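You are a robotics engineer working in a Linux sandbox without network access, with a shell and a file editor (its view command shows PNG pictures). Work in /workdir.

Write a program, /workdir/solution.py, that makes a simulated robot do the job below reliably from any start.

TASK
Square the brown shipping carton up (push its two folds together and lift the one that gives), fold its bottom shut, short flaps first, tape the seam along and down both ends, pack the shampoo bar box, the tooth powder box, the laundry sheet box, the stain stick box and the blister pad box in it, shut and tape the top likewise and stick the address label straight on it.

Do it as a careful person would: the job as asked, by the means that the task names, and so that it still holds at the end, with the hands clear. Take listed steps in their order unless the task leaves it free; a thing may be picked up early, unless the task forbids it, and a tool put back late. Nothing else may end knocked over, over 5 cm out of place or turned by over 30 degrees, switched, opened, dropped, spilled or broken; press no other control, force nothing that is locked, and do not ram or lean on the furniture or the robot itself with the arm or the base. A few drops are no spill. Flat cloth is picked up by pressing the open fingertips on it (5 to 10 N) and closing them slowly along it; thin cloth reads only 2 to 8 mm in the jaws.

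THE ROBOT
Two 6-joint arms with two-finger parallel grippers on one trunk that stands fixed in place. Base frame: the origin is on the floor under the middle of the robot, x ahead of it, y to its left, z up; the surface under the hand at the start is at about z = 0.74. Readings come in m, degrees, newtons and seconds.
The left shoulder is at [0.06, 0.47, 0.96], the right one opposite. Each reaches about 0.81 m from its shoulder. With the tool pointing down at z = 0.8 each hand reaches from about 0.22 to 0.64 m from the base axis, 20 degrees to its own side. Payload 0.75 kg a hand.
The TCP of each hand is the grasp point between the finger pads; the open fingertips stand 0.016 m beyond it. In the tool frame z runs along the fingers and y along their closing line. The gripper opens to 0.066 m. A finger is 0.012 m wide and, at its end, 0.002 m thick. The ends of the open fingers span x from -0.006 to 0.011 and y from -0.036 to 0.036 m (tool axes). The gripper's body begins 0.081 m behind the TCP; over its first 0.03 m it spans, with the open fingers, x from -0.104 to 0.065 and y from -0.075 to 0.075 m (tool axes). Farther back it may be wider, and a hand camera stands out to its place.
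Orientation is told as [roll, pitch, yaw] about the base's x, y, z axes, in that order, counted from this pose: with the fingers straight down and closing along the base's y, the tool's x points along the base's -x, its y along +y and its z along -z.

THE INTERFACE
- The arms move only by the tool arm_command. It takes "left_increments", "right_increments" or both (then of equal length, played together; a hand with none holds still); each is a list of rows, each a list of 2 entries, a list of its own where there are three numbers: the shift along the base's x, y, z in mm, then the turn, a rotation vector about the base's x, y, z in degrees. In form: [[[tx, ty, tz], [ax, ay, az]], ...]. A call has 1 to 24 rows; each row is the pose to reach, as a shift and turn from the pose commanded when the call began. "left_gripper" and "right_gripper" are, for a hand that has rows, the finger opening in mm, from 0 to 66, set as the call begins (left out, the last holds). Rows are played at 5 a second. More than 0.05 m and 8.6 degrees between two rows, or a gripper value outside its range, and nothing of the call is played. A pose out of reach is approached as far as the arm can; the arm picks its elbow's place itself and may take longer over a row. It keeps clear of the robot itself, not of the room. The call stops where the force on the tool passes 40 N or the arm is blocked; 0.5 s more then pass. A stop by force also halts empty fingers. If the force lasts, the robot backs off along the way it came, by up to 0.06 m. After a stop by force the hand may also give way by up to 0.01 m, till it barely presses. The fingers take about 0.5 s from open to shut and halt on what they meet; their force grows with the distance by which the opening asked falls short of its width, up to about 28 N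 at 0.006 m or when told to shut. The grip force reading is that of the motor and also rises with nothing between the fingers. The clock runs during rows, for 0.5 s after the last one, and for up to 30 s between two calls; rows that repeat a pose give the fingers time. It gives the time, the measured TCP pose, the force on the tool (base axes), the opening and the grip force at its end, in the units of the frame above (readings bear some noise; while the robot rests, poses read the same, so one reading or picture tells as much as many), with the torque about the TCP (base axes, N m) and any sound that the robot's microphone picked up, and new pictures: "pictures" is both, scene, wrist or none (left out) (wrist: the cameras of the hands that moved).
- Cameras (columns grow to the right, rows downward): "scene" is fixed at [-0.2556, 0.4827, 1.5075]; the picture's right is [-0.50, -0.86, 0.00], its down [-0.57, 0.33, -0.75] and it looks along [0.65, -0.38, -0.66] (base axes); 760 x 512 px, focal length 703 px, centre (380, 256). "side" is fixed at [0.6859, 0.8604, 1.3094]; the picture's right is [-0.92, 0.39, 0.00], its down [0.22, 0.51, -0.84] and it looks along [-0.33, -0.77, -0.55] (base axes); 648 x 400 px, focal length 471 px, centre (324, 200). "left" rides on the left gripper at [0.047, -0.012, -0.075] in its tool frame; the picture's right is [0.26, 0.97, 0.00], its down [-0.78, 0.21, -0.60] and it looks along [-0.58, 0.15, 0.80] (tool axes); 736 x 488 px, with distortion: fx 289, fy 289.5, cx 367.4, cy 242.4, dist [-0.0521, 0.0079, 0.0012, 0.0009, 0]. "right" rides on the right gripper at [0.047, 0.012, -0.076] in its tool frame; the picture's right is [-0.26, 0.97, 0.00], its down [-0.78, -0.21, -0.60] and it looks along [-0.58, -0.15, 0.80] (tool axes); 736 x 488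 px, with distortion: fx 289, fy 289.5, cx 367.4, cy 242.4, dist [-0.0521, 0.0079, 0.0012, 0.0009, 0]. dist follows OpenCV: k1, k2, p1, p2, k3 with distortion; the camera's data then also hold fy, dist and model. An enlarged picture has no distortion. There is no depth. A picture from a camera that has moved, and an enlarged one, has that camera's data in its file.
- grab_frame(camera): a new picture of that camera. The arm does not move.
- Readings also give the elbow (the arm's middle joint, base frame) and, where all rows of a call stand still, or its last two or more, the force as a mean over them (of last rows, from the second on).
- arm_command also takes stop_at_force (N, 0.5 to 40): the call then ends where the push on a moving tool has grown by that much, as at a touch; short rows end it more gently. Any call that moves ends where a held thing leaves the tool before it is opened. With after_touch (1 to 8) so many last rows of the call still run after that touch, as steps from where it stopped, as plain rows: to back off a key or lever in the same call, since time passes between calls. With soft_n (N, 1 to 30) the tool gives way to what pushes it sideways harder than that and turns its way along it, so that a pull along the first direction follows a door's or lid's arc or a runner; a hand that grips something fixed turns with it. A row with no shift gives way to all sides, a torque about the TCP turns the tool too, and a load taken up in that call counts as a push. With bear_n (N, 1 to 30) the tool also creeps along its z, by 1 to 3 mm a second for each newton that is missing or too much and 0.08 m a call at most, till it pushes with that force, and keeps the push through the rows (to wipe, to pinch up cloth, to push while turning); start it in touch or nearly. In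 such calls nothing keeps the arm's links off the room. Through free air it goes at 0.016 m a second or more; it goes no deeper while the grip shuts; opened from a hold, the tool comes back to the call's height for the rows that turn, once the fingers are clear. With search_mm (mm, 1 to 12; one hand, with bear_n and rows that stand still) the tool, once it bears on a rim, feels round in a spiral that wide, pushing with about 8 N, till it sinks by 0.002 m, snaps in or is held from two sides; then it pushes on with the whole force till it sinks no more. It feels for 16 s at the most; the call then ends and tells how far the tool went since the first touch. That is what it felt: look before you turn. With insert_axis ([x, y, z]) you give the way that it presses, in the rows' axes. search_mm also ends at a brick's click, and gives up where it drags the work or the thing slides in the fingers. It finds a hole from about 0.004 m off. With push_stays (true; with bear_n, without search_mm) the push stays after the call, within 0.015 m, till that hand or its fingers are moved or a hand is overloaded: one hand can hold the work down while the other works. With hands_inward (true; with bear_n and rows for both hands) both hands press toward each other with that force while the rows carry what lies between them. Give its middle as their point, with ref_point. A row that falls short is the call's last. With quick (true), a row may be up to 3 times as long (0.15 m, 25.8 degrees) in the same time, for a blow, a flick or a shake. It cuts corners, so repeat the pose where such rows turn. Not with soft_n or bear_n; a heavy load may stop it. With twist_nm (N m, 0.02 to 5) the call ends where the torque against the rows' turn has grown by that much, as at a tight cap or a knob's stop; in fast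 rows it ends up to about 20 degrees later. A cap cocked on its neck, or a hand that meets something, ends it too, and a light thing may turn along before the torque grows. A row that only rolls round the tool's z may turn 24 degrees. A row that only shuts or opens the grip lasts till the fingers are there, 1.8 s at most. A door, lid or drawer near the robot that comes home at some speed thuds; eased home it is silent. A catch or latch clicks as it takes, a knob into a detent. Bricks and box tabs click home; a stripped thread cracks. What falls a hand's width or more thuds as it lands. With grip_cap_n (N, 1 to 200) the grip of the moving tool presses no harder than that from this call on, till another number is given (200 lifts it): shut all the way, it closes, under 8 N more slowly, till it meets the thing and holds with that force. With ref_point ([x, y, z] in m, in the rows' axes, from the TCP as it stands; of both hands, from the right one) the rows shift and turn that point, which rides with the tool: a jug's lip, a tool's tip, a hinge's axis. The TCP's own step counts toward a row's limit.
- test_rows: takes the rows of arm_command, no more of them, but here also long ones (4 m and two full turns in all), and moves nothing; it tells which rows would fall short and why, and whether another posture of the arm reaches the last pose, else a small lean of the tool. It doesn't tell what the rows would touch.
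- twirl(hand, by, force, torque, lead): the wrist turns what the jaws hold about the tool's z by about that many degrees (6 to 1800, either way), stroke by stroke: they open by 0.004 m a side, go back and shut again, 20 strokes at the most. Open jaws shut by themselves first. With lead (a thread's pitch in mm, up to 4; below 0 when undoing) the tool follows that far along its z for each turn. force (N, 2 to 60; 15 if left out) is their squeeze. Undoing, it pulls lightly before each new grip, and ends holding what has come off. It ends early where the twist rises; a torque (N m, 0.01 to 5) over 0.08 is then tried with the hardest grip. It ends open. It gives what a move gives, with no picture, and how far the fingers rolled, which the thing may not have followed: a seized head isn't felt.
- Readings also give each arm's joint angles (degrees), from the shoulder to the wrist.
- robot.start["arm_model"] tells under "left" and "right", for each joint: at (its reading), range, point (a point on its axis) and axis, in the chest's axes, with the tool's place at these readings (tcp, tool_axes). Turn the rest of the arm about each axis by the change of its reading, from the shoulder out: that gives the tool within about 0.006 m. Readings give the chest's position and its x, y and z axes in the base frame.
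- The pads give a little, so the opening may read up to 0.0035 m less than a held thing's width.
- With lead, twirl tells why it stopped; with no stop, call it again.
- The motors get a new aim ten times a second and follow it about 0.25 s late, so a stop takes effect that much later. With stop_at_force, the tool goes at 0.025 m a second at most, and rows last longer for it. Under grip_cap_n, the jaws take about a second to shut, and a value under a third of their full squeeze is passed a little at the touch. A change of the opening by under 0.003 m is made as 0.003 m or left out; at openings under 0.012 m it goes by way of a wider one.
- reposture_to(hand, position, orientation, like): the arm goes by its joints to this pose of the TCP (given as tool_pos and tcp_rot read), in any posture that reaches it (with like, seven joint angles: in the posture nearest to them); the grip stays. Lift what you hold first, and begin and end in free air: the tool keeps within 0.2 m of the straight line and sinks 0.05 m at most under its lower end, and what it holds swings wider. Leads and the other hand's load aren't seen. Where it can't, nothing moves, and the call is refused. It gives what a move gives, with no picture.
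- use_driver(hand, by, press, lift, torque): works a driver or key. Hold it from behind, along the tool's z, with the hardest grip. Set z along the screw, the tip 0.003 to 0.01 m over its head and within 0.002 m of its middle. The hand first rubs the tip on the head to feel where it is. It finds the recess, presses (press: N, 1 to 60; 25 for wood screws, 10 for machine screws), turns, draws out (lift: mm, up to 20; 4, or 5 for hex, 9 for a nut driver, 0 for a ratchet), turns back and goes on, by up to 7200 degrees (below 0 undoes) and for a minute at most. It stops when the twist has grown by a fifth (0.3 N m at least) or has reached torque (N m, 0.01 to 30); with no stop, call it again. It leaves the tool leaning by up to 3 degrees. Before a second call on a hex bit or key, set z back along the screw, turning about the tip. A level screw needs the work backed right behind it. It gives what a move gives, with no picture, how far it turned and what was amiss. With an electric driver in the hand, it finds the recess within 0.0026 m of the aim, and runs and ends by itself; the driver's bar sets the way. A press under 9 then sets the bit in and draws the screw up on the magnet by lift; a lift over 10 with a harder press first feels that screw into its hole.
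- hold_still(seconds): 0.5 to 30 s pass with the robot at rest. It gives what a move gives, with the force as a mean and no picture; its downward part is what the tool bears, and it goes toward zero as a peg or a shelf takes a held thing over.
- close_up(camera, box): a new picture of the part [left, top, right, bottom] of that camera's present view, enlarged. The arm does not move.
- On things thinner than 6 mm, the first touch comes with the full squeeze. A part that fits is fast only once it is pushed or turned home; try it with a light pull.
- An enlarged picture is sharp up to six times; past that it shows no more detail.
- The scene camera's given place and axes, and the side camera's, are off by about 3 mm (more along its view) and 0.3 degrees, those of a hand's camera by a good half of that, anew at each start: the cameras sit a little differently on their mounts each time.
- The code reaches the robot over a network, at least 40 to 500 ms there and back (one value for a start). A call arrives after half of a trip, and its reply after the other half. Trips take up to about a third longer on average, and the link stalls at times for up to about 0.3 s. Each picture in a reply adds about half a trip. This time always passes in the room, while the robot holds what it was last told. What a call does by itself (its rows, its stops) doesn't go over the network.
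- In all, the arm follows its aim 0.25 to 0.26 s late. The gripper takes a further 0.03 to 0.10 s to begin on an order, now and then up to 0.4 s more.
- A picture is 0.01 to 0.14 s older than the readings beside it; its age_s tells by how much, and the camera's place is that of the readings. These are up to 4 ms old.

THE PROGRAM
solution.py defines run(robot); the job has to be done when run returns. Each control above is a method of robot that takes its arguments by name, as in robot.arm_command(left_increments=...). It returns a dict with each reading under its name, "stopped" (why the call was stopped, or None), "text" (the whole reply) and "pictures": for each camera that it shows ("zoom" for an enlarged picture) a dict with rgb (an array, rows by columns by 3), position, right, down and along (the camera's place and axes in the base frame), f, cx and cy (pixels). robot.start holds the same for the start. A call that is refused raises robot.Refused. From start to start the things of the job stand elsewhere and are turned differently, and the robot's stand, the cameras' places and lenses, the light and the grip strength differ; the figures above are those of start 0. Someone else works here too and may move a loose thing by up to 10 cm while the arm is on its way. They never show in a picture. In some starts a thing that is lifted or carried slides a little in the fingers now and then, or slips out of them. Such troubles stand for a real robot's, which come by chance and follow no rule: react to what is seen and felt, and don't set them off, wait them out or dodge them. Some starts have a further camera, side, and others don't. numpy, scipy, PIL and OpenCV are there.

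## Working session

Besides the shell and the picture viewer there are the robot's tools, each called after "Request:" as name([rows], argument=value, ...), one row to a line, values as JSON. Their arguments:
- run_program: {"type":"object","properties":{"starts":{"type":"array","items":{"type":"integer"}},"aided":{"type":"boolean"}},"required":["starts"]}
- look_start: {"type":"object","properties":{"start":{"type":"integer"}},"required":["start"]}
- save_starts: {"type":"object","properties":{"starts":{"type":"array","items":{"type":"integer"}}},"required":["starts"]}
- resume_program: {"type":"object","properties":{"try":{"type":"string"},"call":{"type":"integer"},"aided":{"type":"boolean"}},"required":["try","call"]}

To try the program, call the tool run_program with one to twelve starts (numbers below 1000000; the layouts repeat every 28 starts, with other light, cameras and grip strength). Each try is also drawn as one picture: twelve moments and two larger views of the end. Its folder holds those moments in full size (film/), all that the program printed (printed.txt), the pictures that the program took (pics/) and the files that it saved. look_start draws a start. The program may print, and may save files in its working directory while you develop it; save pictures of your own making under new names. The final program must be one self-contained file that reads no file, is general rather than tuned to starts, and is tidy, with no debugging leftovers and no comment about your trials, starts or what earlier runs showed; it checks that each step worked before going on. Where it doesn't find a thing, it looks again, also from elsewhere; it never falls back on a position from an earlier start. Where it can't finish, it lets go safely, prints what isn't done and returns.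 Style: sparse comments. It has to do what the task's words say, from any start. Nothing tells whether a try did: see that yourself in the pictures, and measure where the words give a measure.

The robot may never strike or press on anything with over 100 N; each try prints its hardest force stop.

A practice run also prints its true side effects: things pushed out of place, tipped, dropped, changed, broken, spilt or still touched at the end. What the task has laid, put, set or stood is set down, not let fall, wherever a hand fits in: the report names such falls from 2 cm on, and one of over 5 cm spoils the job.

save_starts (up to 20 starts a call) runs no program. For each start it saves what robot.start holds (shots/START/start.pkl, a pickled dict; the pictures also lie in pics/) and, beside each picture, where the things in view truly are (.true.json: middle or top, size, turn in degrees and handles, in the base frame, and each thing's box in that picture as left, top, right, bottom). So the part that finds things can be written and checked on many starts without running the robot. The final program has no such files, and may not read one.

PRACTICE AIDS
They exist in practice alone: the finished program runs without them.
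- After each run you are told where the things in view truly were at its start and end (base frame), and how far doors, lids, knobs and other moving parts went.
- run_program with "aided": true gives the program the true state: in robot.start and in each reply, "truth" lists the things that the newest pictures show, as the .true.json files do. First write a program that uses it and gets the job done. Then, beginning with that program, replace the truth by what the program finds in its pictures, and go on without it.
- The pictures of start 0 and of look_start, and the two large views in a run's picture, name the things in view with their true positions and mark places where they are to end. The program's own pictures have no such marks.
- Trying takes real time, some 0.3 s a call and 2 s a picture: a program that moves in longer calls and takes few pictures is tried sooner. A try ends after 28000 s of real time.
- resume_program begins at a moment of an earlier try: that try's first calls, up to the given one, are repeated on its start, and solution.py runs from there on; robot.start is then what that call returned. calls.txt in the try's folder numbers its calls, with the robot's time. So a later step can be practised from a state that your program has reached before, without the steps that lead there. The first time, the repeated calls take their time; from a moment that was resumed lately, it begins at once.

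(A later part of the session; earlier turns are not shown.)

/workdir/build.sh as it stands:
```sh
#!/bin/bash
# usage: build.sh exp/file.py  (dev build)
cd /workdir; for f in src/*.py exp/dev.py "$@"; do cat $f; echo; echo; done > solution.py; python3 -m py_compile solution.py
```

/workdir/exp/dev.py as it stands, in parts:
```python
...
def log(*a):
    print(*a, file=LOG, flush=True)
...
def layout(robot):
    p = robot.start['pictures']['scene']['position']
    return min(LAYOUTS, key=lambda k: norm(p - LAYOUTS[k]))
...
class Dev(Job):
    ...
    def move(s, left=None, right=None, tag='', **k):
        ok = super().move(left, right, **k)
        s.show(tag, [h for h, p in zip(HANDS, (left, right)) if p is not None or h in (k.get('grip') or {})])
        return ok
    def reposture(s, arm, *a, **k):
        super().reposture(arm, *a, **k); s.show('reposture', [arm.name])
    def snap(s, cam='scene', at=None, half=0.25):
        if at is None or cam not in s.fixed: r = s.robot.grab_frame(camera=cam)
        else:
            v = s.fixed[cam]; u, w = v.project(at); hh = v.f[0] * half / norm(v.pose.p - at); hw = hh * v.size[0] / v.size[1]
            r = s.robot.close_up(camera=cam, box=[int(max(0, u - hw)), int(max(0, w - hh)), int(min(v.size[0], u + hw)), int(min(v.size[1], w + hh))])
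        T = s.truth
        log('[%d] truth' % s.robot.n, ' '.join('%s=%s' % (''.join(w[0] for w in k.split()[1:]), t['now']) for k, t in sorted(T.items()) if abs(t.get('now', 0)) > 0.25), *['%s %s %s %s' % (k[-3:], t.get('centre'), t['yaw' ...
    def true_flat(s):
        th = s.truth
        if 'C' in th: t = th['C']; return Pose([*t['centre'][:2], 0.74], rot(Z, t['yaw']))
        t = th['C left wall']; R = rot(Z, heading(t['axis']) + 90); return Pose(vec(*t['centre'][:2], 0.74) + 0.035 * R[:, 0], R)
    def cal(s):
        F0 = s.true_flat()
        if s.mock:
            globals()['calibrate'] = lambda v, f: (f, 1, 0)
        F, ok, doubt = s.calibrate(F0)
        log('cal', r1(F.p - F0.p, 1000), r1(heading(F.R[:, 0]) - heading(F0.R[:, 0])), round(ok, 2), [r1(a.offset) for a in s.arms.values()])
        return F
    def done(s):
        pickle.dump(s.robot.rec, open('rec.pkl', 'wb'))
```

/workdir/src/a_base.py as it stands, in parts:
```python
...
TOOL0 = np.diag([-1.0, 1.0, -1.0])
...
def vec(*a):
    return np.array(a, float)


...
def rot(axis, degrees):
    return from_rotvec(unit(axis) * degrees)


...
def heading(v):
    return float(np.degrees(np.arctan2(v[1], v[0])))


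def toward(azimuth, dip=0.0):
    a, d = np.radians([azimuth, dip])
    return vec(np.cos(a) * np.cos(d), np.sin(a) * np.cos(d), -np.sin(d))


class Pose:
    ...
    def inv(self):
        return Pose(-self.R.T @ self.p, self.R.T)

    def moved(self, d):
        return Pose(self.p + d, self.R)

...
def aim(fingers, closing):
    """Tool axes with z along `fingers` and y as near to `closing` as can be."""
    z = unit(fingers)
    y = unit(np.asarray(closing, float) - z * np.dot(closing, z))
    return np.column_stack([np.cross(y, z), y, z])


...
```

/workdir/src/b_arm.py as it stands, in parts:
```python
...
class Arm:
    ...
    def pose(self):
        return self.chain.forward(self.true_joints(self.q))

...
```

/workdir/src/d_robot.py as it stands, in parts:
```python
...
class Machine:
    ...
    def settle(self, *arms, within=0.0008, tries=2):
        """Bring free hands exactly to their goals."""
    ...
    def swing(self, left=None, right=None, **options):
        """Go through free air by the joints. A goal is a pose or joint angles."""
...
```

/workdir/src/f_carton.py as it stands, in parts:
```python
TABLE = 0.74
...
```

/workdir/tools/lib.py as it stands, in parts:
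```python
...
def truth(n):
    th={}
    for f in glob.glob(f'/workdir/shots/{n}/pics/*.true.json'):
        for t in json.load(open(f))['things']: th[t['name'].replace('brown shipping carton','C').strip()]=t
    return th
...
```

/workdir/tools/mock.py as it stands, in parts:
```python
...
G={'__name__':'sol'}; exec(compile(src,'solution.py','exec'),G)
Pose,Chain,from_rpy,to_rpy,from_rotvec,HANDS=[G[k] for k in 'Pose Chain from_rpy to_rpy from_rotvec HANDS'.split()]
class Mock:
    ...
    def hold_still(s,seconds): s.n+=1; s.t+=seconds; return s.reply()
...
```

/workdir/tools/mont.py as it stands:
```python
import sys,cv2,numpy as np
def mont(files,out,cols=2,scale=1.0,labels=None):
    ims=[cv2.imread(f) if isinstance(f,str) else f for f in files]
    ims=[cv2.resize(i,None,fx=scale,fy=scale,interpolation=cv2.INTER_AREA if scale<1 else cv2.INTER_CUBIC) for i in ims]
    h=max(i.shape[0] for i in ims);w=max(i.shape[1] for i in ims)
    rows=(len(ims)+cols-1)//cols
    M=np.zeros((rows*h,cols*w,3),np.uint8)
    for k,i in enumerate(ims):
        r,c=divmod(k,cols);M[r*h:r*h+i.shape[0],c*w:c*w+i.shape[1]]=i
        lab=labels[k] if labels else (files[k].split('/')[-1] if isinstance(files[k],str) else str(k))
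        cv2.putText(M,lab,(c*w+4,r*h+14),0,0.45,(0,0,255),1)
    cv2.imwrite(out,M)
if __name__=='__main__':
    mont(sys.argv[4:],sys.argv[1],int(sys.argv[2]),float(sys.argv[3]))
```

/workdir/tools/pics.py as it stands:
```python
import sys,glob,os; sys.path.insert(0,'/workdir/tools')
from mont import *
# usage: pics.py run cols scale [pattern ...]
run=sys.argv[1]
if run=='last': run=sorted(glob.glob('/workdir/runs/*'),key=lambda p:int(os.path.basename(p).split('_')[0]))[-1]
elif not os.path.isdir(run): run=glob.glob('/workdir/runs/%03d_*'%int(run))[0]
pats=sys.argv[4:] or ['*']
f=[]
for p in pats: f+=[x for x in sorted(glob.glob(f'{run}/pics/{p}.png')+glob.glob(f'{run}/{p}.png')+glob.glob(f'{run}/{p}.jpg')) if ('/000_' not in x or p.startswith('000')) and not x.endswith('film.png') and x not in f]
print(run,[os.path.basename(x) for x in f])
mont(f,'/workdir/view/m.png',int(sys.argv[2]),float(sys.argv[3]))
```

```bash
cd /workdir && python3 tools/pics.py runs/013_start11 3 0.6 '03*' '04*' '05*'
```

```text
runs/013_start11 ['031_left.png', '033_left.png', '035_zoom.png', '039_zoom.png', '041_zoom.png', '044_zoom.png', '045_left.png', '047_zoom.png']
```

View /workdir/view/m.png

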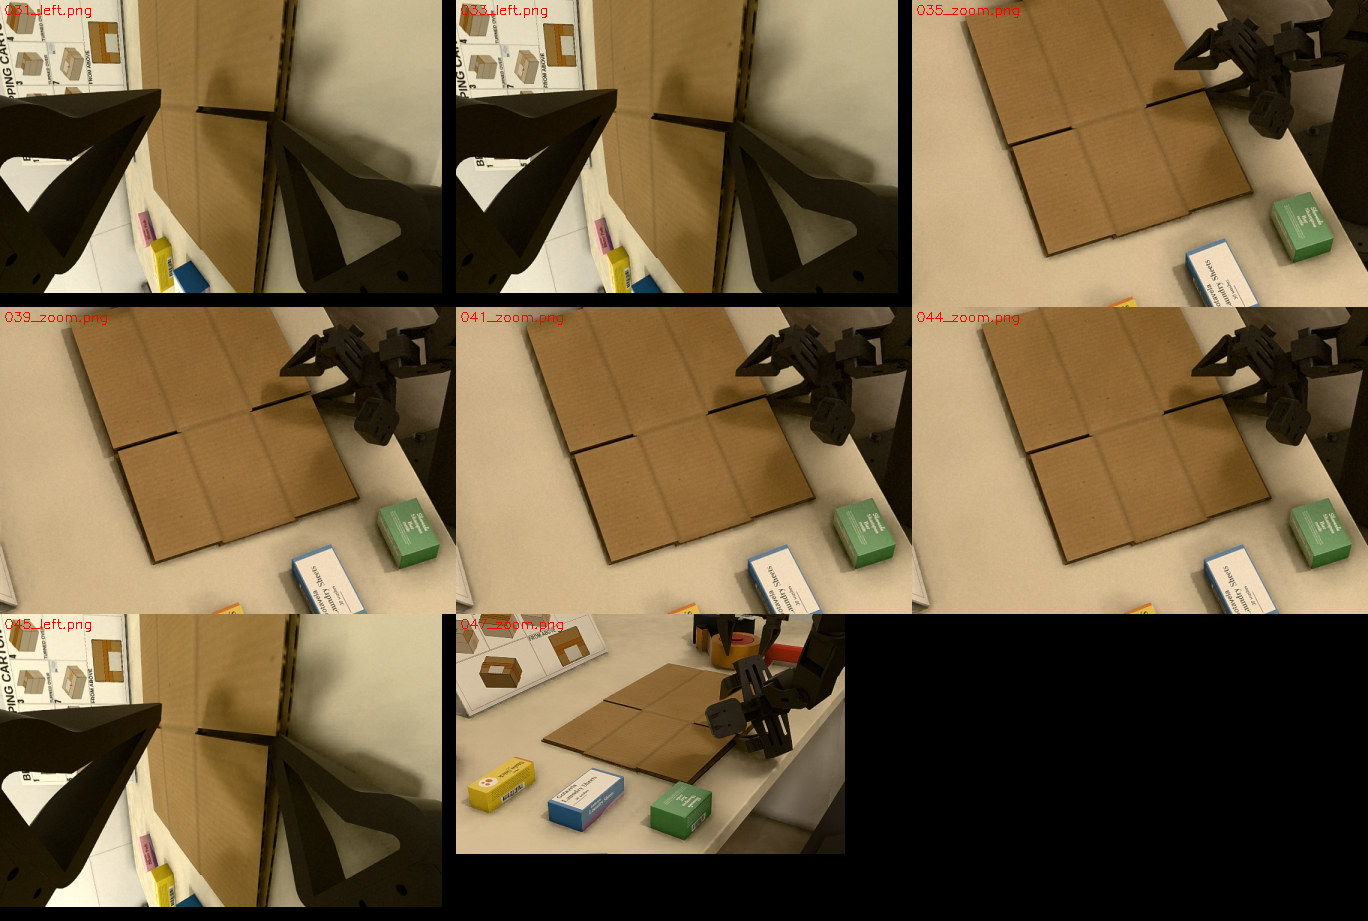

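```bash
cd /workdir && cat tools/layouts2.py; python3 tools/layouts2.py; cat tools/guns.json 2>/dev/null | head -c 600
```

```text
import json,pickle,glob,numpy as np
for s in range(28):
    th={}
    for f in glob.glob(f'shots/{s}/pics/*.true.json'):
        for t in json.load(open(f))['things']: th[t['name']]=t
    st=pickle.load(open(f'shots/{s}/start.pkl','rb'))
    def g(n):
        t=th.get(n)
        return '-' if t is None else '%.2f,%.2f,%d'%(*t.get('centre',t.get('top'))[:2],t['yaw'])
    print(s,'cart',g('brown shipping carton'),'in',g('brown shipping carton inside'),'lab',g('address label'),'gun',g('red tape gun'),'|',*[g(n+' box') for n in('shampoo bar','tooth powder','laundry sheet','stain stick','blister pad')], st['chest position'], st['arm_model']['left']['point'][1])
    for n in th:
        if not any(k in n for k in('carton','box','label','gun')): print('   other',th[n])
    if s==10: print(th['red tape gun'])
0 cart 0.45,0.08,-99 in 0.41,0.09,-99 lab 0.52,-0.45,-78 gun - | 0.27,0.30,-28 0.38,0.28,-41 0.29,0.47,-89 0.49,0.27,-157 0.45,0.44,-33 [0.0, 0.0001, 0.96] [0.06, 0.47, 0.0]
1 cart 0.32,-0.01,-84 in 0.28,-0.01,-84 lab 0.60,-0.46,-121 gun - | 0.30,0.20,100 0.36,0.37,18 0.51,0.34,149 0.24,0.33,-129 0.56,0.14,-24 [-0.0001, -0.0, 0.9599] [0.06, 0.47, 0.0]
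2 cart 0.35,0.09,-91 in 0.31,0.10,-91 lab 0.47,-0.44,-114 gun - | 0.27,0.51,117 0.45,0.50,-16 0.39,0.30,-120 0.58,0.13,-32 0.54,0.40,-84 [0.0002, -0.0001, 0.9599] [0.06, 0.47, 0.0]
3 cart 0.45,0.06,-90 in 0.41,0.06,-90 lab 0.56,-0.48,-90 gun - | 0.35,0.23,-109 0.53,0.41,-146 0.35,0.42,-60 0.68,0.29,-68 0.68,0.18,-123 [-0.0, -0.0001, 0.9599] [0.06, 0.47, 0.0]
4 cart 0.45,0.06,-90 in 0.41,0.06,-90 lab 0.56,-0.48,-90 gun - | 0.35,0.21,-172 0.34,0.33,2 0.43,0.35,-107 0.54,0.24,175 0.66,0.20,-173 [0.0, 0.0001, 0.96] [0.06, 0.47, 0.0]
5 cart 0.36,0.04,-93 in 0.32,0.04,-93 lab 0.63,-0.49,-102 gun - | 0.39,0.43,-22 0.27,0.45,14 0.36,0.31,123 0.64,0.08,31 0.55,0.20,-8 [0.0002, 0.0, 0.9597] [0.06, 0.47, 0.0]
6 cart 0.49,0.00,-115 in 0.45,0.02,-115 lab 0.47,-0.58,-62 gun - | 0.57,0.21,-156 0.32,0.42,122 0.28,0.14,169 0.57,0.35,71 0.41,0.30,90 [-0.0, -0.0, 0.96] [0.06, 0.47, 0.0]
7 cart - in 0.33,-0.01,10 lab 0.44,-0.46,-128 gun - | 0.35,0.50,-129 0.27,0.27,21 0.39,0.35,-87 0.47,0.29,-97 0.51,0.46,89 [-0.0, -0.0001, 0.96] [0.06, 0.47, 0.0]
8 cart 0.44,0.15,-113 in 0.40,0.17,-113 lab 0.47,-0.41,-109 gun - | 0.27,0.35,-158 0.36,0.50,77 0.47,0.39,-105 0.63,0.14,-147 0.57,0.44,-170 [0.0, 0.0, 0.96] [0.06, 0.47, 0.0]
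9 cart 0.45,0.09,-94 in 0.40,0.10,-94 lab 0.54,-0.46,-97 gun - | 0.37,0.38,-178 0.51,0.36,-23 0.60,0.47,5 0.55,0.56,-170 0.73,0.31,-6 [0.0001, 0.0, 0.96] [0.06, 0.47, 0.0]
10 cart 0.45,0.20,-91 in 0.41,0.21,-91 lab 0.50,-0.35,-122 gun 0.49,-0.16,17 | 0.41,0.45,90 0.31,0.41,48 0.52,0.57,-46 0.65,0.42,-125 0.55,0.44,-83 [0.0001, -0.0001, 0.96] [0.06, 0.47, 0.0]
{'name': 'red tape gun', 'centre': [0.491, -0.158, 0.769], 'size': [0.307, 0.125, 0.058], 'yaw': 17.0, 'tilt': 0, 'foot_top_z': [0.74, 0.798], 'handles': [[0.406, -0.201, 0.769]]}
11 cart 0.50,0.15,-90 in 0.46,0.15,-90 lab 0.61,-0.38,-90 gun 0.52,-0.24,10 | 0.36,0.34,88 0.38,0.53,-56 0.48,0.38,-88 0.60,0.41,93 0.73,0.41,-45 [-0.0, 0.0001, 0.9602] [0.06, 0.47, 0.0]
12 cart 0.46,0.10,-92 in 0.42,0.10,-92 lab 0.61,-0.43,-90 gun - | 0.57,0.35,-37 0.42,0.40,-170 0.71,0.35,110 0.66,0.18,49 0.61,0.45,-45 [0.0, -0.0, 0.96] [0.06, 0.47, 0.0]
13 cart 0.40,-0.13,-59 in 0.36,-0.16,-59 lab 0.68,-0.55,-89 gun 0.46,-0.54,12 | 0.32,0.05,86 0.43,0.08,149 0.46,0.38,138 0.53,0.17,-19 0.66,-0.16,-106 [0.0, 0.0001, 0.9601] [0.06, 0.47, 0.0]
14 cart 0.37,0.06,-94 in 0.33,0.06,-94 lab 0.50,-0.50,-112 gun - | 0.43,0.24,29 0.24,0.39,-124 0.60,0.07,-116 0.42,0.42,128 0.58,0.26,100 [0.0, -0.0, 0.9599] [0.06, 0.47, 0.0]
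15 cart 0.44,0.22,-89 in 0.39,0.22,-89 lab 0.68,-0.31,-81 gun - | 0.63,0.49,-11 0.49,0.57,104 0.38,0.47,158 0.65,0.15,90 0.70,0.35,129 [0.0, -0.0, 0.9601] [0.06, 0.47, 0.0]
16 cart 0.39,0.21,-78 in 0.34,0.20,-78 lab 0.47,-0.35,-79 gun - | 0.26,0.38,-14 0.36,0.59,81 0.48,0.54,62 0.37,0.47,58 0.60,0.23,137 [-0.0002, -0.0001, 0.96] [0.06, 0.47, 0.0]
17 cart 0.29,0.07,-90 in 0.25,0.07,-90 lab 0.53,-0.46,-69 gun - | 0.39,0.48,154 0.26,0.48,-83 0.32,0.31,-169 0.58,0.35,-153 0.56,0.07,-122 [-0.0002, -0.0001, 0.9601] [0.06, 0.47, 0.0]
18 cart 0.38,0.01,-64 in 0.34,-0.01,-64 lab 0.55,-0.49,-86 gun - | 0.35,0.30,-47 0.35,0.44,129 0.48,0.44,-145 0.48,0.27,171 0.62,0.26,-43 [-0.0001, 0.0001, 0.9602] [0.06, 0.47, 0.0]
19 cart 0.50,0.20,-87 in 0.45,0.19,-87 lab 0.54,-0.40,-77 gun - | 0.44,0.38,-67 0.46,0.59,-41 0.70,0.46,101 0.71,0.18,-135 0.59,0.40,-60 [-0.0002, 0.0002, 0.9601] [0.06, 0.47, 0.0]
20 cart 0.45,0.15,-79 in 0.40,0.15,-79 lab 0.39,-0.39,-116 gun - | 0.38,0.40,177 0.28,0.37,128 0.40,0.50,143 0.68,0.21,96 0.62,0.36,-146 [0.0003, 0.0001, 0.9602] [0.06, 0.47, 0.0]
21 cart 0.43,0.18,-86 in 0.39,0.18,-86 lab 0.64,-0.37,-74 gun - | 0.39,0.42,-93 0.41,0.58,-131 0.57,0.41,-89 0.69,0.47,-165 0.70,0.26,68 [0.0001, -0.0001, 0.96] [0.06, 0.47, 0.0]
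22 cart 0.40,0.04,-86 in 0.36,0.04,-86 lab 0.56,-0.48,-90 gun - | 0.34,0.30,49 0.33,0.45,85 0.43,0.28,-88 0.67,0.17,108 0.57,0.31,-175 [-0.0, 0.0001, 0.96] [0.06, 0.47, 0.0]
23 cart 0.49,0.14,-91 in 0.45,0.14,-91 lab 0.43,-0.47,-82 gun 0.44,-0.28,-3 | 0.30,0.20,-110 0.34,0.46,-67 0.44,0.52,105 0.64,0.31,14 0.39,0.32,166 [-0.0001, -0.0, 0.96] [0.06, 0.47, 0.0]
24 cart 0.40,0.06,-90 in 0.36,0.06,-90 lab 0.51,-0.48,-90 gun 0.42,-0.34,10 | 0.27,0.31,33 0.50,0.24,34 0.58,0.37,-21 0.44,0.41,2 0.60,-0.06,166 [0.0001, -0.0, 0.9598] [0.06, 0.47, 0.0]
25 cart 0.45,0.15,-90 in 0.41,0.15,-90 lab 0.56,-0.38,-90 gun - | 0.41,0.39,78 0.63,0.40,109 0.67,0.18,175 0.62,0.05,87 0.68,0.30,-1 [0.0001, 0.0, 0.9598] [0.06, 0.47, 0.0]
26 cart 0.42,0.14,-96 in 0.38,0.15,-96 lab 0.65,-0.30,-75 gun - | 0.50,0.54,-27 0.39,0.50,83 0.30,0.35,-26 0.45,0.38,-91 0.56,0.41,50 [-0.0001, 0.0001, 0.96] [0.06, 0.47, 0.0]
27 cart 0.42,0.16,-113 in 0.38,0.18,-113 lab 0.45,-0.39,-83 gun 0.49,-0.17,23 | 0.47,0.63,33 0.33,0.61,56 0.29,0.40,141 0.52,0.40,-81 0.52,0.54,-90 [0.0001, 0.0001, 0.9602] [0.06, 0.47, 0.0]
```

```bash
cd /workdir && python3 - <<'E'
import cv2,numpy as np
r='runs/013_start23/pics/'
a=[cv2.imread(r+f'{k}_zoom.png') for k in ('048','051','040','055')]
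print([x.shape for x in a])
c=[a[0][230:400,330:500],a[1][180:350,360:530],a[2][60:230,250:420],a[3][130:300,140:310]]
cv2.imwrite('view/m.png',np.hstack([cv2.resize(x,None,fx=2.2,fy=2.2,interpolation=cv2.INTER_CUBIC) for x in c]))
E
```

```text
[(400, 648, 3), (400, 648, 3), (512, 760, 3), (512, 760, 3)]
```

View /workdir/view/m.png

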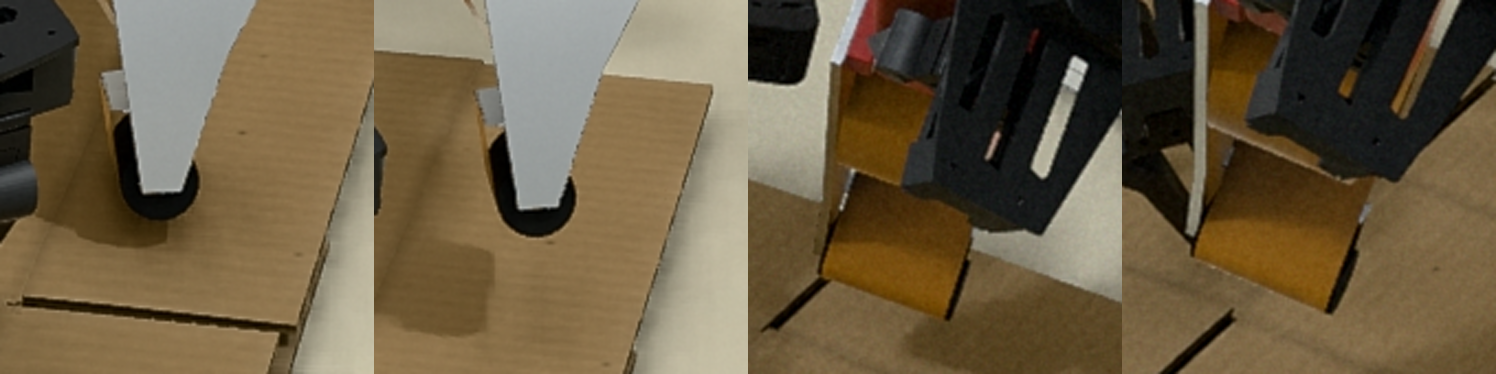

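```bash
cd /workdir && cat > exp/e6.py <<'E'
def tip_at(p,R,y=0,x=0.0025): return Pose(p-R@vec(x,y,0.016),R)
def opening(d,F,over):
    L,Rt=d.left,d.right; e,a=F.R[:,0],F.R[:,1]
    def tool(dirn,dip,xside):
        R=aim(toward(heading(dirn),dip),a)
        return R if R[:,0]@xside>0 else R@rot(Z,180)
    RL=tool(e,72,e); RR=tool(-e,78,e)
    left=lambda s,h: tip_at(F@vec(-0.1235+s,0,h),RL,0,0.011)
    def fold(th,push=0,below=0.0):
        t=np.radians(th); return tip_at(F@vec(0.1235+0.17*np.cos(t)-push,0,0.17*np.sin(t)-below),RR,0,-0.006)
    d.swing(left(-0.015,0.1),fold(0,-0.012).moved(0.1*Z))
    d.move(left(-0.015,0.016),fold(0,-0.012).moved(0.014*Z),speed=0.1); d.settle(L,Rt,tries=1)
    d.move(left(-0.015,-0.002),fold(0,-0.012).moved(-0.005*Z),speed=0.02,tag='touch')
    dl=(L.pose@vec(-0.006,0,0.016))[2]-TABLE; dr=(Rt.pose@vec(0.011,0,0.016))[2]-TABLE; log('dz',dl,dr)
    d.move(left(-0.015,dl+0.008),fold(0,-0.012).moved((dr+0.007)*Z),speed=0.03)
    d.move(left(0.012,dl+0.007),fold(0,-0.012).moved((dr+0.005)*Z),speed=0.03,tag='left in')
    d.move(left(0.012,dl+0.002),fold(0,-0.012).moved((dr+0.005)*Z),speed=0.03,tag='left down')
    d.snap('scene',F@vec(0.085,0,0.05),0.22)
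    d.move(left(0.012+over/2,dl+0.002),fold(0,over/2-0.012).moved((dr+0.005)*Z),speed=0.03,tag='push'); d.snap('scene',F@vec(0.085,0,0.05),0.22)
    last=0
    for th in (7,14,22,32,50,70):
        o=over if d.truth['C left wall']['now']<12 else 0.006
        d.move(left(0.012+o/2,dl+0.002),[fold(t,o/2-0.012).moved((dr+0.005)*Z) for t in np.linspace(last,th,4)[1:]],speed=0.05,tag='lift %d'%th); d.snap('scene',F@vec(0.085,0,0.05),0.22); last=th
    d.move(right=fold(70,-0.03).moved(0.02*Z),speed=0.05,tag='off'); d.snap('scene',F@vec(0.085,0,0.05),0.22)
    d.move(right=fold(70,-0.06).moved(0.06*Z),speed=0.05,tag='off'); d.snap('scene',F@vec(0.085,0,0.05),0.22)
    d.robot.hold_still(seconds=2); d.snap('side',F.p,0.2)
ROLLER=vec(0.1415,-0.0505,0)
def gun_at(p,s,lean):
    t=toward(s); R=np.column_stack([-Z,-t,np.cross(Z,t)]); R=rot(np.cross(Z,t),lean)@R
    return Pose(p-R@ROLLER,R)
def taping(d,F):
    L,Rt=d.left,d.right
    t=d.truth['red tape gun']; G=Pose([*t['centre'][:2],0.769],rot(Z,t['yaw']))
    grasp=lambda al: Pose([-0.075,-0.019,-0.003],aim(vec(np.cos(np.radians(al)),0,-np.sin(np.radians(al))),Y))
    P=G@grasp(48); g=grasp(32); hold=tip_at(F@vec(-0.06,0,0.008),aim(toward(-50,80),toward(40)))
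    d.swing(hold.moved(0.1*Z),Pose([0.4,-0.3,1.0],TOOL0))
    d.reposture(Rt,P.moved(0.13*Z))
    d.move(hold.moved(0.01*Z),P.moved(0.03*Z)); d.settle(Rt,tries=1)
    d.move(hold.moved(-0.008*Z),P,speed=0.05); d.settle(Rt,tries=1)
    d.move(grip={'right':0},rest=3)
    Rt.load=(0.35,g.inv()@vec(0.02,0,0))
    d.move(right=P.moved(0.2*Z),speed=0.1,tag='lift'); d.snap('right')
    T=lambda x,h,lean: gun_at(vec(x,-0.06,0.753+0.012+h),180,lean)@g
    d.reposture(Rt,T(0.58,0.08,35)); d.move(right=T(0.58,0.02,35)); d.settle(Rt,tries=1); c=vec(0.5,-0.06,0.8)
    d.snap('scene',c,0.15); d.snap('side',c,0.15)
    d.move(right=T(0.58,-0.012,35),speed=0.03,tag='press'); d.snap('side',c,0.15); d.snap('scene',c,0.15)
    d.move(right=T(0.54,-0.014,35),speed=0.04,tag='roll'); d.snap('side',c,0.15)
    d.move(right=T(0.48,-0.014,20),speed=0.04,tag='roll'); d.snap('side',c,0.15)
    d.move(right=T(0.44,-0.014,0),speed=0.04,tag='roll'); d.snap('side',c,0.15); d.snap('scene',c,0.15)
    d.move(right=T(0.42,0.03,0),speed=0.04,tag='raise'); d.snap('side',c,0.15)
    d.move(right=T(0.40,0.08,0),speed=0.04,tag='raise'); d.snap('side',c,0.15); d.snap('scene',c,0.2)
def run(robot):
    d=Dev(robot); n=layout(robot); log(time.strftime('%H:%M:%S'),n)
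    try:
        d.F0=d.true_flat(); F=d.cal()
        if n==23: taping(d,F)
        else: opening(d,F,{9:0.02,12:0.035,15:0.05}[n])
    finally: d.done()
E
./build.sh exp/e6.py; python3 tools/mock.py 9 12 15 23
```

```text
start 9 calls 42 t 50
start 12 calls 42 t 50
call 35 row 3 right ['limit -0 q=[ 50.  64.  11.   8.  94. -40.]']
call 37 row 0 right ['limit -0 q=[ 50.  61.  11.   8.  95. -39.]']
start 15 calls 42 t 52
start 23 calls 43 t 55
```

Request:
run_program(starts=[9,12,15,23], aided=true)

```text
start 9: the program ran to its end; ended at 54 s after 42 calls; force stops 0; side effects: wj carton left is still touched; picture: runs/014_start9/film.png
truly, at the start (base frame, m): brown shipping carton middle [0.447, 0.091, 0.742], turned -94.0 degrees; shampoo bar box middle [0.374, 0.376, 0.757], turned -178.0 degrees; brown shipping carton inside top [0.402, 0.095, 0.828], turned -94.0 degrees; tooth powder box middle [0.51, 0.356, 0.758], turned -23.0 degrees; laundry sheet box middle [0.598, 0.466, 0.755], turned 5.0 degrees; stain stick box middle [0.545, 0.561, 0.756], turned -170.0 degrees; blister pad box middle [0.732, 0.308, 0.753], turned -6.0 degrees; address label middle [0.538, -0.456, 0.815], turned -97.0 degrees; brown shipping carton back bottom flap middle [0.34, -0.071, 0.752], turned to 0.0 degrees (shut 90.0, open 0.0); brown shipping carton right bottom flap middle [0.341, -0.106, 0.745], turned to -0.0 degrees (shut 90.0, open 0.0); brown shipping carton front bottom flap middle [0.353, 0.098, 0.742], turned to 0.0 degrees (shut 90.0, open 0.0); brown shipping carton back wall middle [0.434, -0.078, 0.752], turned to 178.0 degrees (shut 90.0, open 0.0); brown shipping carton left bottom flap middle [0.36, 0.133, 0.749],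 turned to 0.0 degrees (shut 90.0, open 0.0); brown shipping carton left wall middle [0.449, 0.126, 0.749], turned to 2.0 degrees (shut 90.0, open 0.0); brown shipping carton back top flap middle [0.527, -0.085, 0.752], turned to 0.0 degrees (shut 90.0, open 0.0); brown shipping carton front top flap middle [0.54, 0.084, 0.742], turned to 0.0 degrees (shut 90.0, open 0.0)
truly, at the end (base frame, m): brown shipping carton middle [0.448, 0.081, 0.742], turned -95.0 degrees; shampoo bar box middle [0.374, 0.376, 0.757], turned -178.0 degrees; brown shipping carton inside top [0.404, 0.085, 0.828], turned -95.0 degrees; tooth powder box middle [0.51, 0.356, 0.758], turned -23.0 degrees; laundry sheet box middle [0.598, 0.466, 0.755], turned 5.0 degrees; stain stick box middle [0.545, 0.561, 0.756], turned -170.0 degrees; blister pad box middle [0.732, 0.308, 0.753], turned -6.0 degrees; address label middle [0.538, -0.456, 0.815], turned -97.0 degrees; brown shipping carton left wall middle [0.451, 0.116, 0.749], turned to 2.0 degrees (shut 90.0, open 0.0); brown shipping carton left bottom flap middle [0.361, 0.124, 0.749], turned to 0.0 degrees (shut 90.0, open 0.0); brown shipping carton left top flap middle [0.541, 0.109, 0.749], turned to 0.0 degrees (shut 90.0, open 0.0); brown shipping carton front bottom flap middle [0.355, 0.089, 0.742], turned to 0.0 degrees (shut 90.0, open 0.0); brown shipping carton front top flap middle [0.541, 0.073, 0.742], turned to 0.0 degrees (shut 90.0, open 0.0); brown shipping carton right wall middle [0.43, -0.123, 0.745], turned to 2.0 degrees (shut 90.0, open 0.0); brown shipping carton back wall middle [0.433, -0.088, 0.752], turned to 178.0 degrees (shut 90.0, open 0.0); brown shipping carton right bottom flap middle [0.341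, -0.115, 0.745], turned to -0.0 degrees (shut 90.0, open 0.0)
truly, parts that move: brown shipping carton back bottom flap turns from 90 (shut) to 0 (open) degrees: 0 at the start, 0 to 0 on the way, 0 at the end; brown shipping carton right bottom flap turns from 90 (shut) to 0 (open) degrees: -0 at the start, -0 to -0 on the way, -0 at the end; brown shipping carton front bottom flap turns from 90 (shut) to 0 (open) degrees: 0 at the start, 0 to 0 on the way, 0 at the end; brown shipping carton back wall turns from 90 (shut) to 0 (open) degrees: 178 at the start, 178 to 178 on the way, 178 at the end; brown shipping carton left bottom flap turns from 90 (shut) to 0 (open) degrees: 0 at the start, 0 to 0 on the way, 0 at the end; brown shipping carton left wall turns from 90 (shut) to 0 (open) degrees: 2 at the start, 2 to 2 on the way, 2 at the end; brown shipping carton back top flap turns from 90 (shut) to 0 (open) degrees: 0 at the start, 0 to 0 on the way, 0 at the end; brown shipping carton front top flap turns from 90 (shut) to 0 (open) degrees: 0 at the start, 0 to 0 on the way, 0 at the end

start 12: the program ran to its end; ended at 52 s after 42 calls; force stops 0; side effects: wj carton left is still touched; picture: runs/014_start12/film.png
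truly, at the start (base frame, m): brown shipping carton middle [0.463, 0.098, 0.742], turned -92.0 degrees; shampoo bar box middle [0.571, 0.346, 0.757], turned -37.0 degrees; brown shipping carton inside top [0.418, 0.1, 0.828], turned -92.0 degrees; tooth powder box middle [0.416, 0.4, 0.758], turned -170.0 degrees; laundry sheet box middle [0.71, 0.352, 0.755], turned 110.0 degrees; stain stick box middle [0.655, 0.18, 0.756], turned 49.0 degrees; blister pad box middle [0.606, 0.454, 0.753], turned -45.0 degrees; address label middle [0.613, -0.43, 0.815], turned -90.0 degrees; brown shipping carton back bottom flap middle [0.362, -0.068, 0.752], turned to 0.0 degrees (shut 90.0, open 0.0); brown shipping carton back wall middle [0.456, -0.072, 0.752], turned to 178.0 degrees (shut 90.0, open 0.0); brown shipping carton front bottom flap middle [0.369, 0.102, 0.742], turned to 0.0 degrees (shut 90.0, open 0.0); brown shipping carton left bottom flap middle [0.375, 0.137, 0.749], turned to 0.0 degrees (shut 90.0, open 0.0); brown shipping carton back top flap middle [0.55, -0.076, 0.752], turned to 0.0 degrees (shut 90.0, open 0.0); brown shipping carton left wall middle [0.464, 0.133, 0.749], turned to 2.0 degrees (shut 90.0, open 0.0); brown shipping carton front top flap middle [0.557, 0.094, 0.742], turned to 0.0 degrees (shut 90.0, open 0.0); brown shipping carton left top flap middle [0.554, 0.129, 0.749], turned to 0.0 degrees (shut 90.0, open 0.0)
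truly, at the end (base frame, m): brown shipping carton middle [0.466, 0.085, 0.742], turned -93.0 degrees; shampoo bar box middle [0.571, 0.346, 0.757], turned -37.0 degrees; brown shipping carton inside top [0.421, 0.088, 0.829], turned -93.0 degrees; tooth powder box middle [0.416, 0.4, 0.758], turned -170.0 degrees; laundry sheet box middle [0.71, 0.352, 0.755], turned 110.0 degrees; stain stick box middle [0.655, 0.18, 0.756], turned 49.0 degrees; blister pad box middle [0.606, 0.454, 0.753], turned -45.0 degrees; address label middle [0.613, -0.43, 0.815], turned -90.0 degrees; brown shipping carton left wall middle [0.468, 0.121, 0.749], turned to 2.0 degrees (shut 90.0, open 0.0); brown shipping carton left bottom flap middle [0.378, 0.126, 0.749], turned to 0.0 degrees (shut 90.0, open 0.0); brown shipping carton left top flap middle [0.557, 0.115, 0.749], turned to 0.0 degrees (shut 90.0, open 0.0); brown shipping carton front bottom flap middle [0.372, 0.091, 0.742], turned to -0.0 degrees (shut 90.0, open 0.0); brown shipping carton front top flap middle [0.559, 0.08, 0.742], turned to 0.0 degrees (shut 90.0, open 0.0); brown shipping carton back wall middle [0.455, -0.084, 0.752], turned to 178.0 degrees (shut 90.0, open 0.0); brown shipping carton right top flap middle [0.543, -0.125, 0.745], turned to -0.0 degrees (shut 90.0, open 0.0); brown shipping carton back top flap middle [0.549, -0.09, 0.752], turned to 0.0 degrees (shut 90.0, open 0.0)
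truly, parts that move: brown shipping carton back bottom flap turns from 90 (shut) to 0 (open) degrees: 0 at the start, 0 to 0 on the way, 0 at the end; brown shipping carton back wall turns from 90 (shut) to 0 (open) degrees: 178 at the start, 178 to 178 on the way, 178 at the end; brown shipping carton front bottom flap turns from 90 (shut) to 0 (open) degrees: 0 at the start, 0 to 0 on the way, -0 at the end; brown shipping carton left bottom flap turns from 90 (shut) to 0 (open) degrees: 0 at the start, 0 to 0 on the way, 0 at the end; brown shipping carton back top flap turns from 90 (shut) to 0 (open) degrees: 0 at the start, 0 to 0 on the way, 0 at the end; brown shipping carton left wall turns from 90 (shut) to 0 (open) degrees: 2 at the start, 2 to 2 on the way, 2 at the end; brown shipping carton front top flap turns from 90 (shut) to 0 (open) degrees: 0 at the start, 0 to 0 on the way, 0 at the end; brown shipping carton left top flap turns from 90 (shut) to 0 (open) degrees: 0 at the start, 0 to 0 on the way, 0 at the end

start 15: the program ran to its end; ended at 73 s after 42 calls; force stops 1, the hardest at 40 N; side effects: none; picture: runs/014_start15/film.png
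truly, at the start (base frame, m): brown shipping carton middle [0.436, 0.22, 0.742], turned -89.0 degrees; shampoo bar box middle [0.632, 0.487, 0.757], turned -11.0 degrees; brown shipping carton inside top [0.392, 0.219, 0.828], turned -89.0 degrees; tooth powder box middle [0.495, 0.569, 0.758], turned 104.0 degrees; laundry sheet box middle [0.376, 0.466, 0.755], turned 158.0 degrees; stain stick box middle [0.647, 0.147, 0.756], turned 90.0 degrees; blister pad box middle [0.704, 0.355, 0.753], turned 129.0 degrees; address label middle [0.682, -0.309, 0.815], turned -81.0 degrees; brown shipping carton back bottom flap middle [0.345, 0.048, 0.752], turned to 0.0 degrees (shut 90.0, open 0.0); brown shipping carton back wall middle [0.439, 0.05, 0.752], turned to 178.0 degrees (shut 90.0, open 0.0); brown shipping carton front bottom flap middle [0.342, 0.218, 0.742], turned to 0.0 degrees (shut 90.0, open 0.0); brown shipping carton left wall middle [0.436, 0.255, 0.749], turned to 2.0 degrees (shut 90.0, open 0.0); brown shipping carton left bottom flap middle [0.346, 0.254, 0.749], turned to 0.0 degrees (shut 90.0, open 0.0); brown shipping carton left top flap middle [0.526, 0.256, 0.749], turned to 0.0 degrees (shut 90.0, open 0.0); brown shipping carton back top flap middle [0.533, 0.051, 0.752], turned to 0.0 degrees (shut 90.0, open 0.0); brown shipping carton front top flap middle [0.53, 0.221, 0.742], turned to 0.0 degrees (shut 90.0, open 0.0)
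truly, at the end (base frame, m): brown shipping carton middle [0.441, 0.209, 0.742], turned -89.0 degrees; shampoo bar box middle [0.632, 0.487, 0.757], turned -11.0 degrees; brown shipping carton inside top [0.396, 0.209, 0.828], turned -89.0 degrees; tooth powder box middle [0.495, 0.569, 0.758], turned 104.0 degrees; laundry sheet box middle [0.376, 0.466, 0.755], turned 158.0 degrees; stain stick box middle [0.647, 0.147, 0.756], turned 90.0 degrees; blister pad box middle [0.704, 0.355, 0.753], turned 129.0 degrees; address label middle [0.682, -0.309, 0.815], turned -81.0 degrees; brown shipping carton left wall middle [0.44, 0.246, 0.762], turned to 11.1 degrees (shut 90.0, open 0.0); brown shipping carton left bottom flap middle [0.351, 0.245, 0.762], turned to -0.0 degrees (shut 90.0, open 0.0); brown shipping carton left top flap middle [0.53, 0.248, 0.762], turned to -0.0 degrees (shut 90.0, open 0.0); brown shipping carton front bottom flap middle [0.347, 0.208, 0.742], turned to 0.0 degrees (shut 90.0, open 0.0); brown shipping carton front top flap middle [0.535, 0.211, 0.742], turned to 0.0 degrees (shut 90.0, open 0.0); brown shipping carton back wall middle [0.443, 0.043, 0.778], turned to 168.9 degrees (shut 90.0, open 0.0); brown shipping carton right wall middle [0.444, 0.006, 0.758], turned to 11.1 degrees (shut 90.0, open 0.0); brown shipping carton back bottom flap middle [0.35, 0.041, 0.778], turned to 0.1 degrees (shut 90.0, open 0.0)
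truly, parts that move: brown shipping carton back bottom flap turns from 90 (shut) to 0 (open) degrees: 0 at the start, 0 to 0.1 on the way, 0.1 at the end; brown shipping carton back wall turns from 90 (shut) to 0 (open) degrees: 178 at the start, 117.6 to 178 on the way, 168.9 at the end; brown shipping carton front bottom flap turns from 90 (shut) to 0 (open) degrees: 0 at the start, 0 to 0 on the way, 0 at the end; brown shipping carton left wall turns from 90 (shut) to 0 (open) degrees: 2 at the start, 2 to 62.4 on the way, 11.1 at the end; brown shipping carton left bottom flap turns from 90 (shut) to 0 (open) degrees: 0 at the start, 0 to 0 on the way, -0 at the end; brown shipping carton left top flap turns from 90 (shut) to 0 (open) degrees: 0 at the start, 0 to 0 on the way, -0 at the end; brown shipping carton back top flap turns from 90 (shut) to 0 (open) degrees: 0 at the start, 0 to 0 on the way, 0 at the end; brown shipping carton front top flap turns from 90 (shut) to 0 (open) degrees: 0 at the start, 0 to 0 on the way, 0 at the end

start 23: the program ran to its end; ended at 53 s after 43 calls; force stops 0; side effects: wj carton left is still touched; wj gun is still touched; picture: runs/014_start23/film.png
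truly, at the start (base frame, m): brown shipping carton middle [0.492, 0.143, 0.742], turned -91.0 degrees; shampoo bar box middle [0.3, 0.195, 0.757], turned -110.0 degrees; brown shipping carton inside top [0.448, 0.144, 0.828], turned -91.0 degrees; tooth powder box middle [0.34, 0.46, 0.758], turned -67.0 degrees; laundry sheet box middle [0.441, 0.515, 0.755], turned 105.0 degrees; stain stick box middle [0.641, 0.31, 0.756], turned 14.0 degrees; blister pad box middle [0.385, 0.315, 0.753], turned 166.0 degrees; address label middle [0.431, -0.468, 0.815], turned -82.0 degrees; label feeder middle [0.457, -0.464, 0.777], turned -82.0 degrees; brown shipping carton left bottom flap middle [0.403, 0.18, 0.749], turned to 0.0 degrees (shut 90.0, open 0.0); brown shipping carton left wall middle [0.493, 0.178, 0.749], turned to 2.0 degrees (shut 90.0, open 0.0); red tape gun middle [0.44, -0.284, 0.769], turned -3.0 degrees; brown shipping carton front bottom flap middle [0.398, 0.145, 0.742], turned to 0.0 degrees (shut 90.0, open 0.0); brown shipping carton left top flap middle [0.583, 0.176, 0.749], turned to 0.0 degrees (shut 90.0, open 0.0); brown shipping carton front top flap middle [0.586, 0.141, 0.742], turned to 0.0 degrees (shut 90.0, open 0.0)
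truly, at the end (base frame, m): brown shipping carton middle [0.495, 0.141, 0.742], turned -92.0 degrees; shampoo bar box middle [0.3, 0.195, 0.757], turned -110.0 degrees; brown shipping carton inside top [0.45, 0.142, 0.828], turned -92.0 degrees; tooth powder box middle [0.34, 0.46, 0.758], turned -67.0 degrees; laundry sheet box middle [0.441, 0.515, 0.755], turned 105.0 degrees; stain stick box middle [0.641, 0.31, 0.756], turned 14.0 degrees; blister pad box middle [0.385, 0.315, 0.753], turned 166.0 degrees; address label middle [0.431, -0.468, 0.815], turned -82.0 degrees; brown shipping carton left wall middle [0.496, 0.176, 0.749], turned to 2.0 degrees (shut 90.0, open 0.0); brown shipping carton left bottom flap middle [0.406, 0.178, 0.749], turned to 0.0 degrees (shut 90.0, open 0.0); brown shipping carton left top flap middle [0.586, 0.173, 0.749], turned to 0.0 degrees (shut 90.0, open 0.0); red tape gun middle [0.453, -0.06, 0.984], turned -64.0 degrees; brown shipping carton front bottom flap middle [0.401, 0.143, 0.742], turned to 0.0 degrees (shut 90.0, open 0.0); brown shipping carton front top flap middle [0.589, 0.138, 0.742], turned to 0.0 degrees (shut 90.0, open 0.0); brown shipping carton back wall middle [0.49, -0.029, 0.752], turned to 178.0 degrees (shut 90.0, open 0.0); brown shipping carton back bottom flap middle [0.396, -0.026, 0.752], turned to 0.0 degrees (shut 90.0, open 0.0)
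truly, parts that move: brown shipping carton left bottom flap turns from 90 (shut) to 0 (open) degrees: 0 at the start, 0 to 0 on the way, 0 at the end; brown shipping carton left wall turns from 90 (shut) to 0 (open) degrees: 2 at the start, 2 to 2 on the way, 2 at the end; brown shipping carton front bottom flap turns from 90 (shut) to 0 (open) degrees: 0 at the start, 0 to 0 on the way, 0 at the end; brown shipping carton left top flap turns from 90 (shut) to 0 (open) degrees: 0 at the start, 0 to 0 on the way, 0 at the end; brown shipping carton front top flap turns from 90 (shut) to 0 (open) degrees: 0 at the start, 0 to 0 on the way, 0 at the end; brown shipping carton right bottom flap turns from 90 (shut) to 0 (open) degrees: -0 at the start, -0 to -0 on the way, -0 at the end; brown shipping carton back bottom flap turns from 90 (shut) to 0 (open) degrees: 0 at the start, 0 to 0 on the way, 0 at the end; brown shipping carton back wall turns from 90 (shut) to 0 (open) degrees: 178 at the start, 178 to 178 on the way, 178 at the end
```

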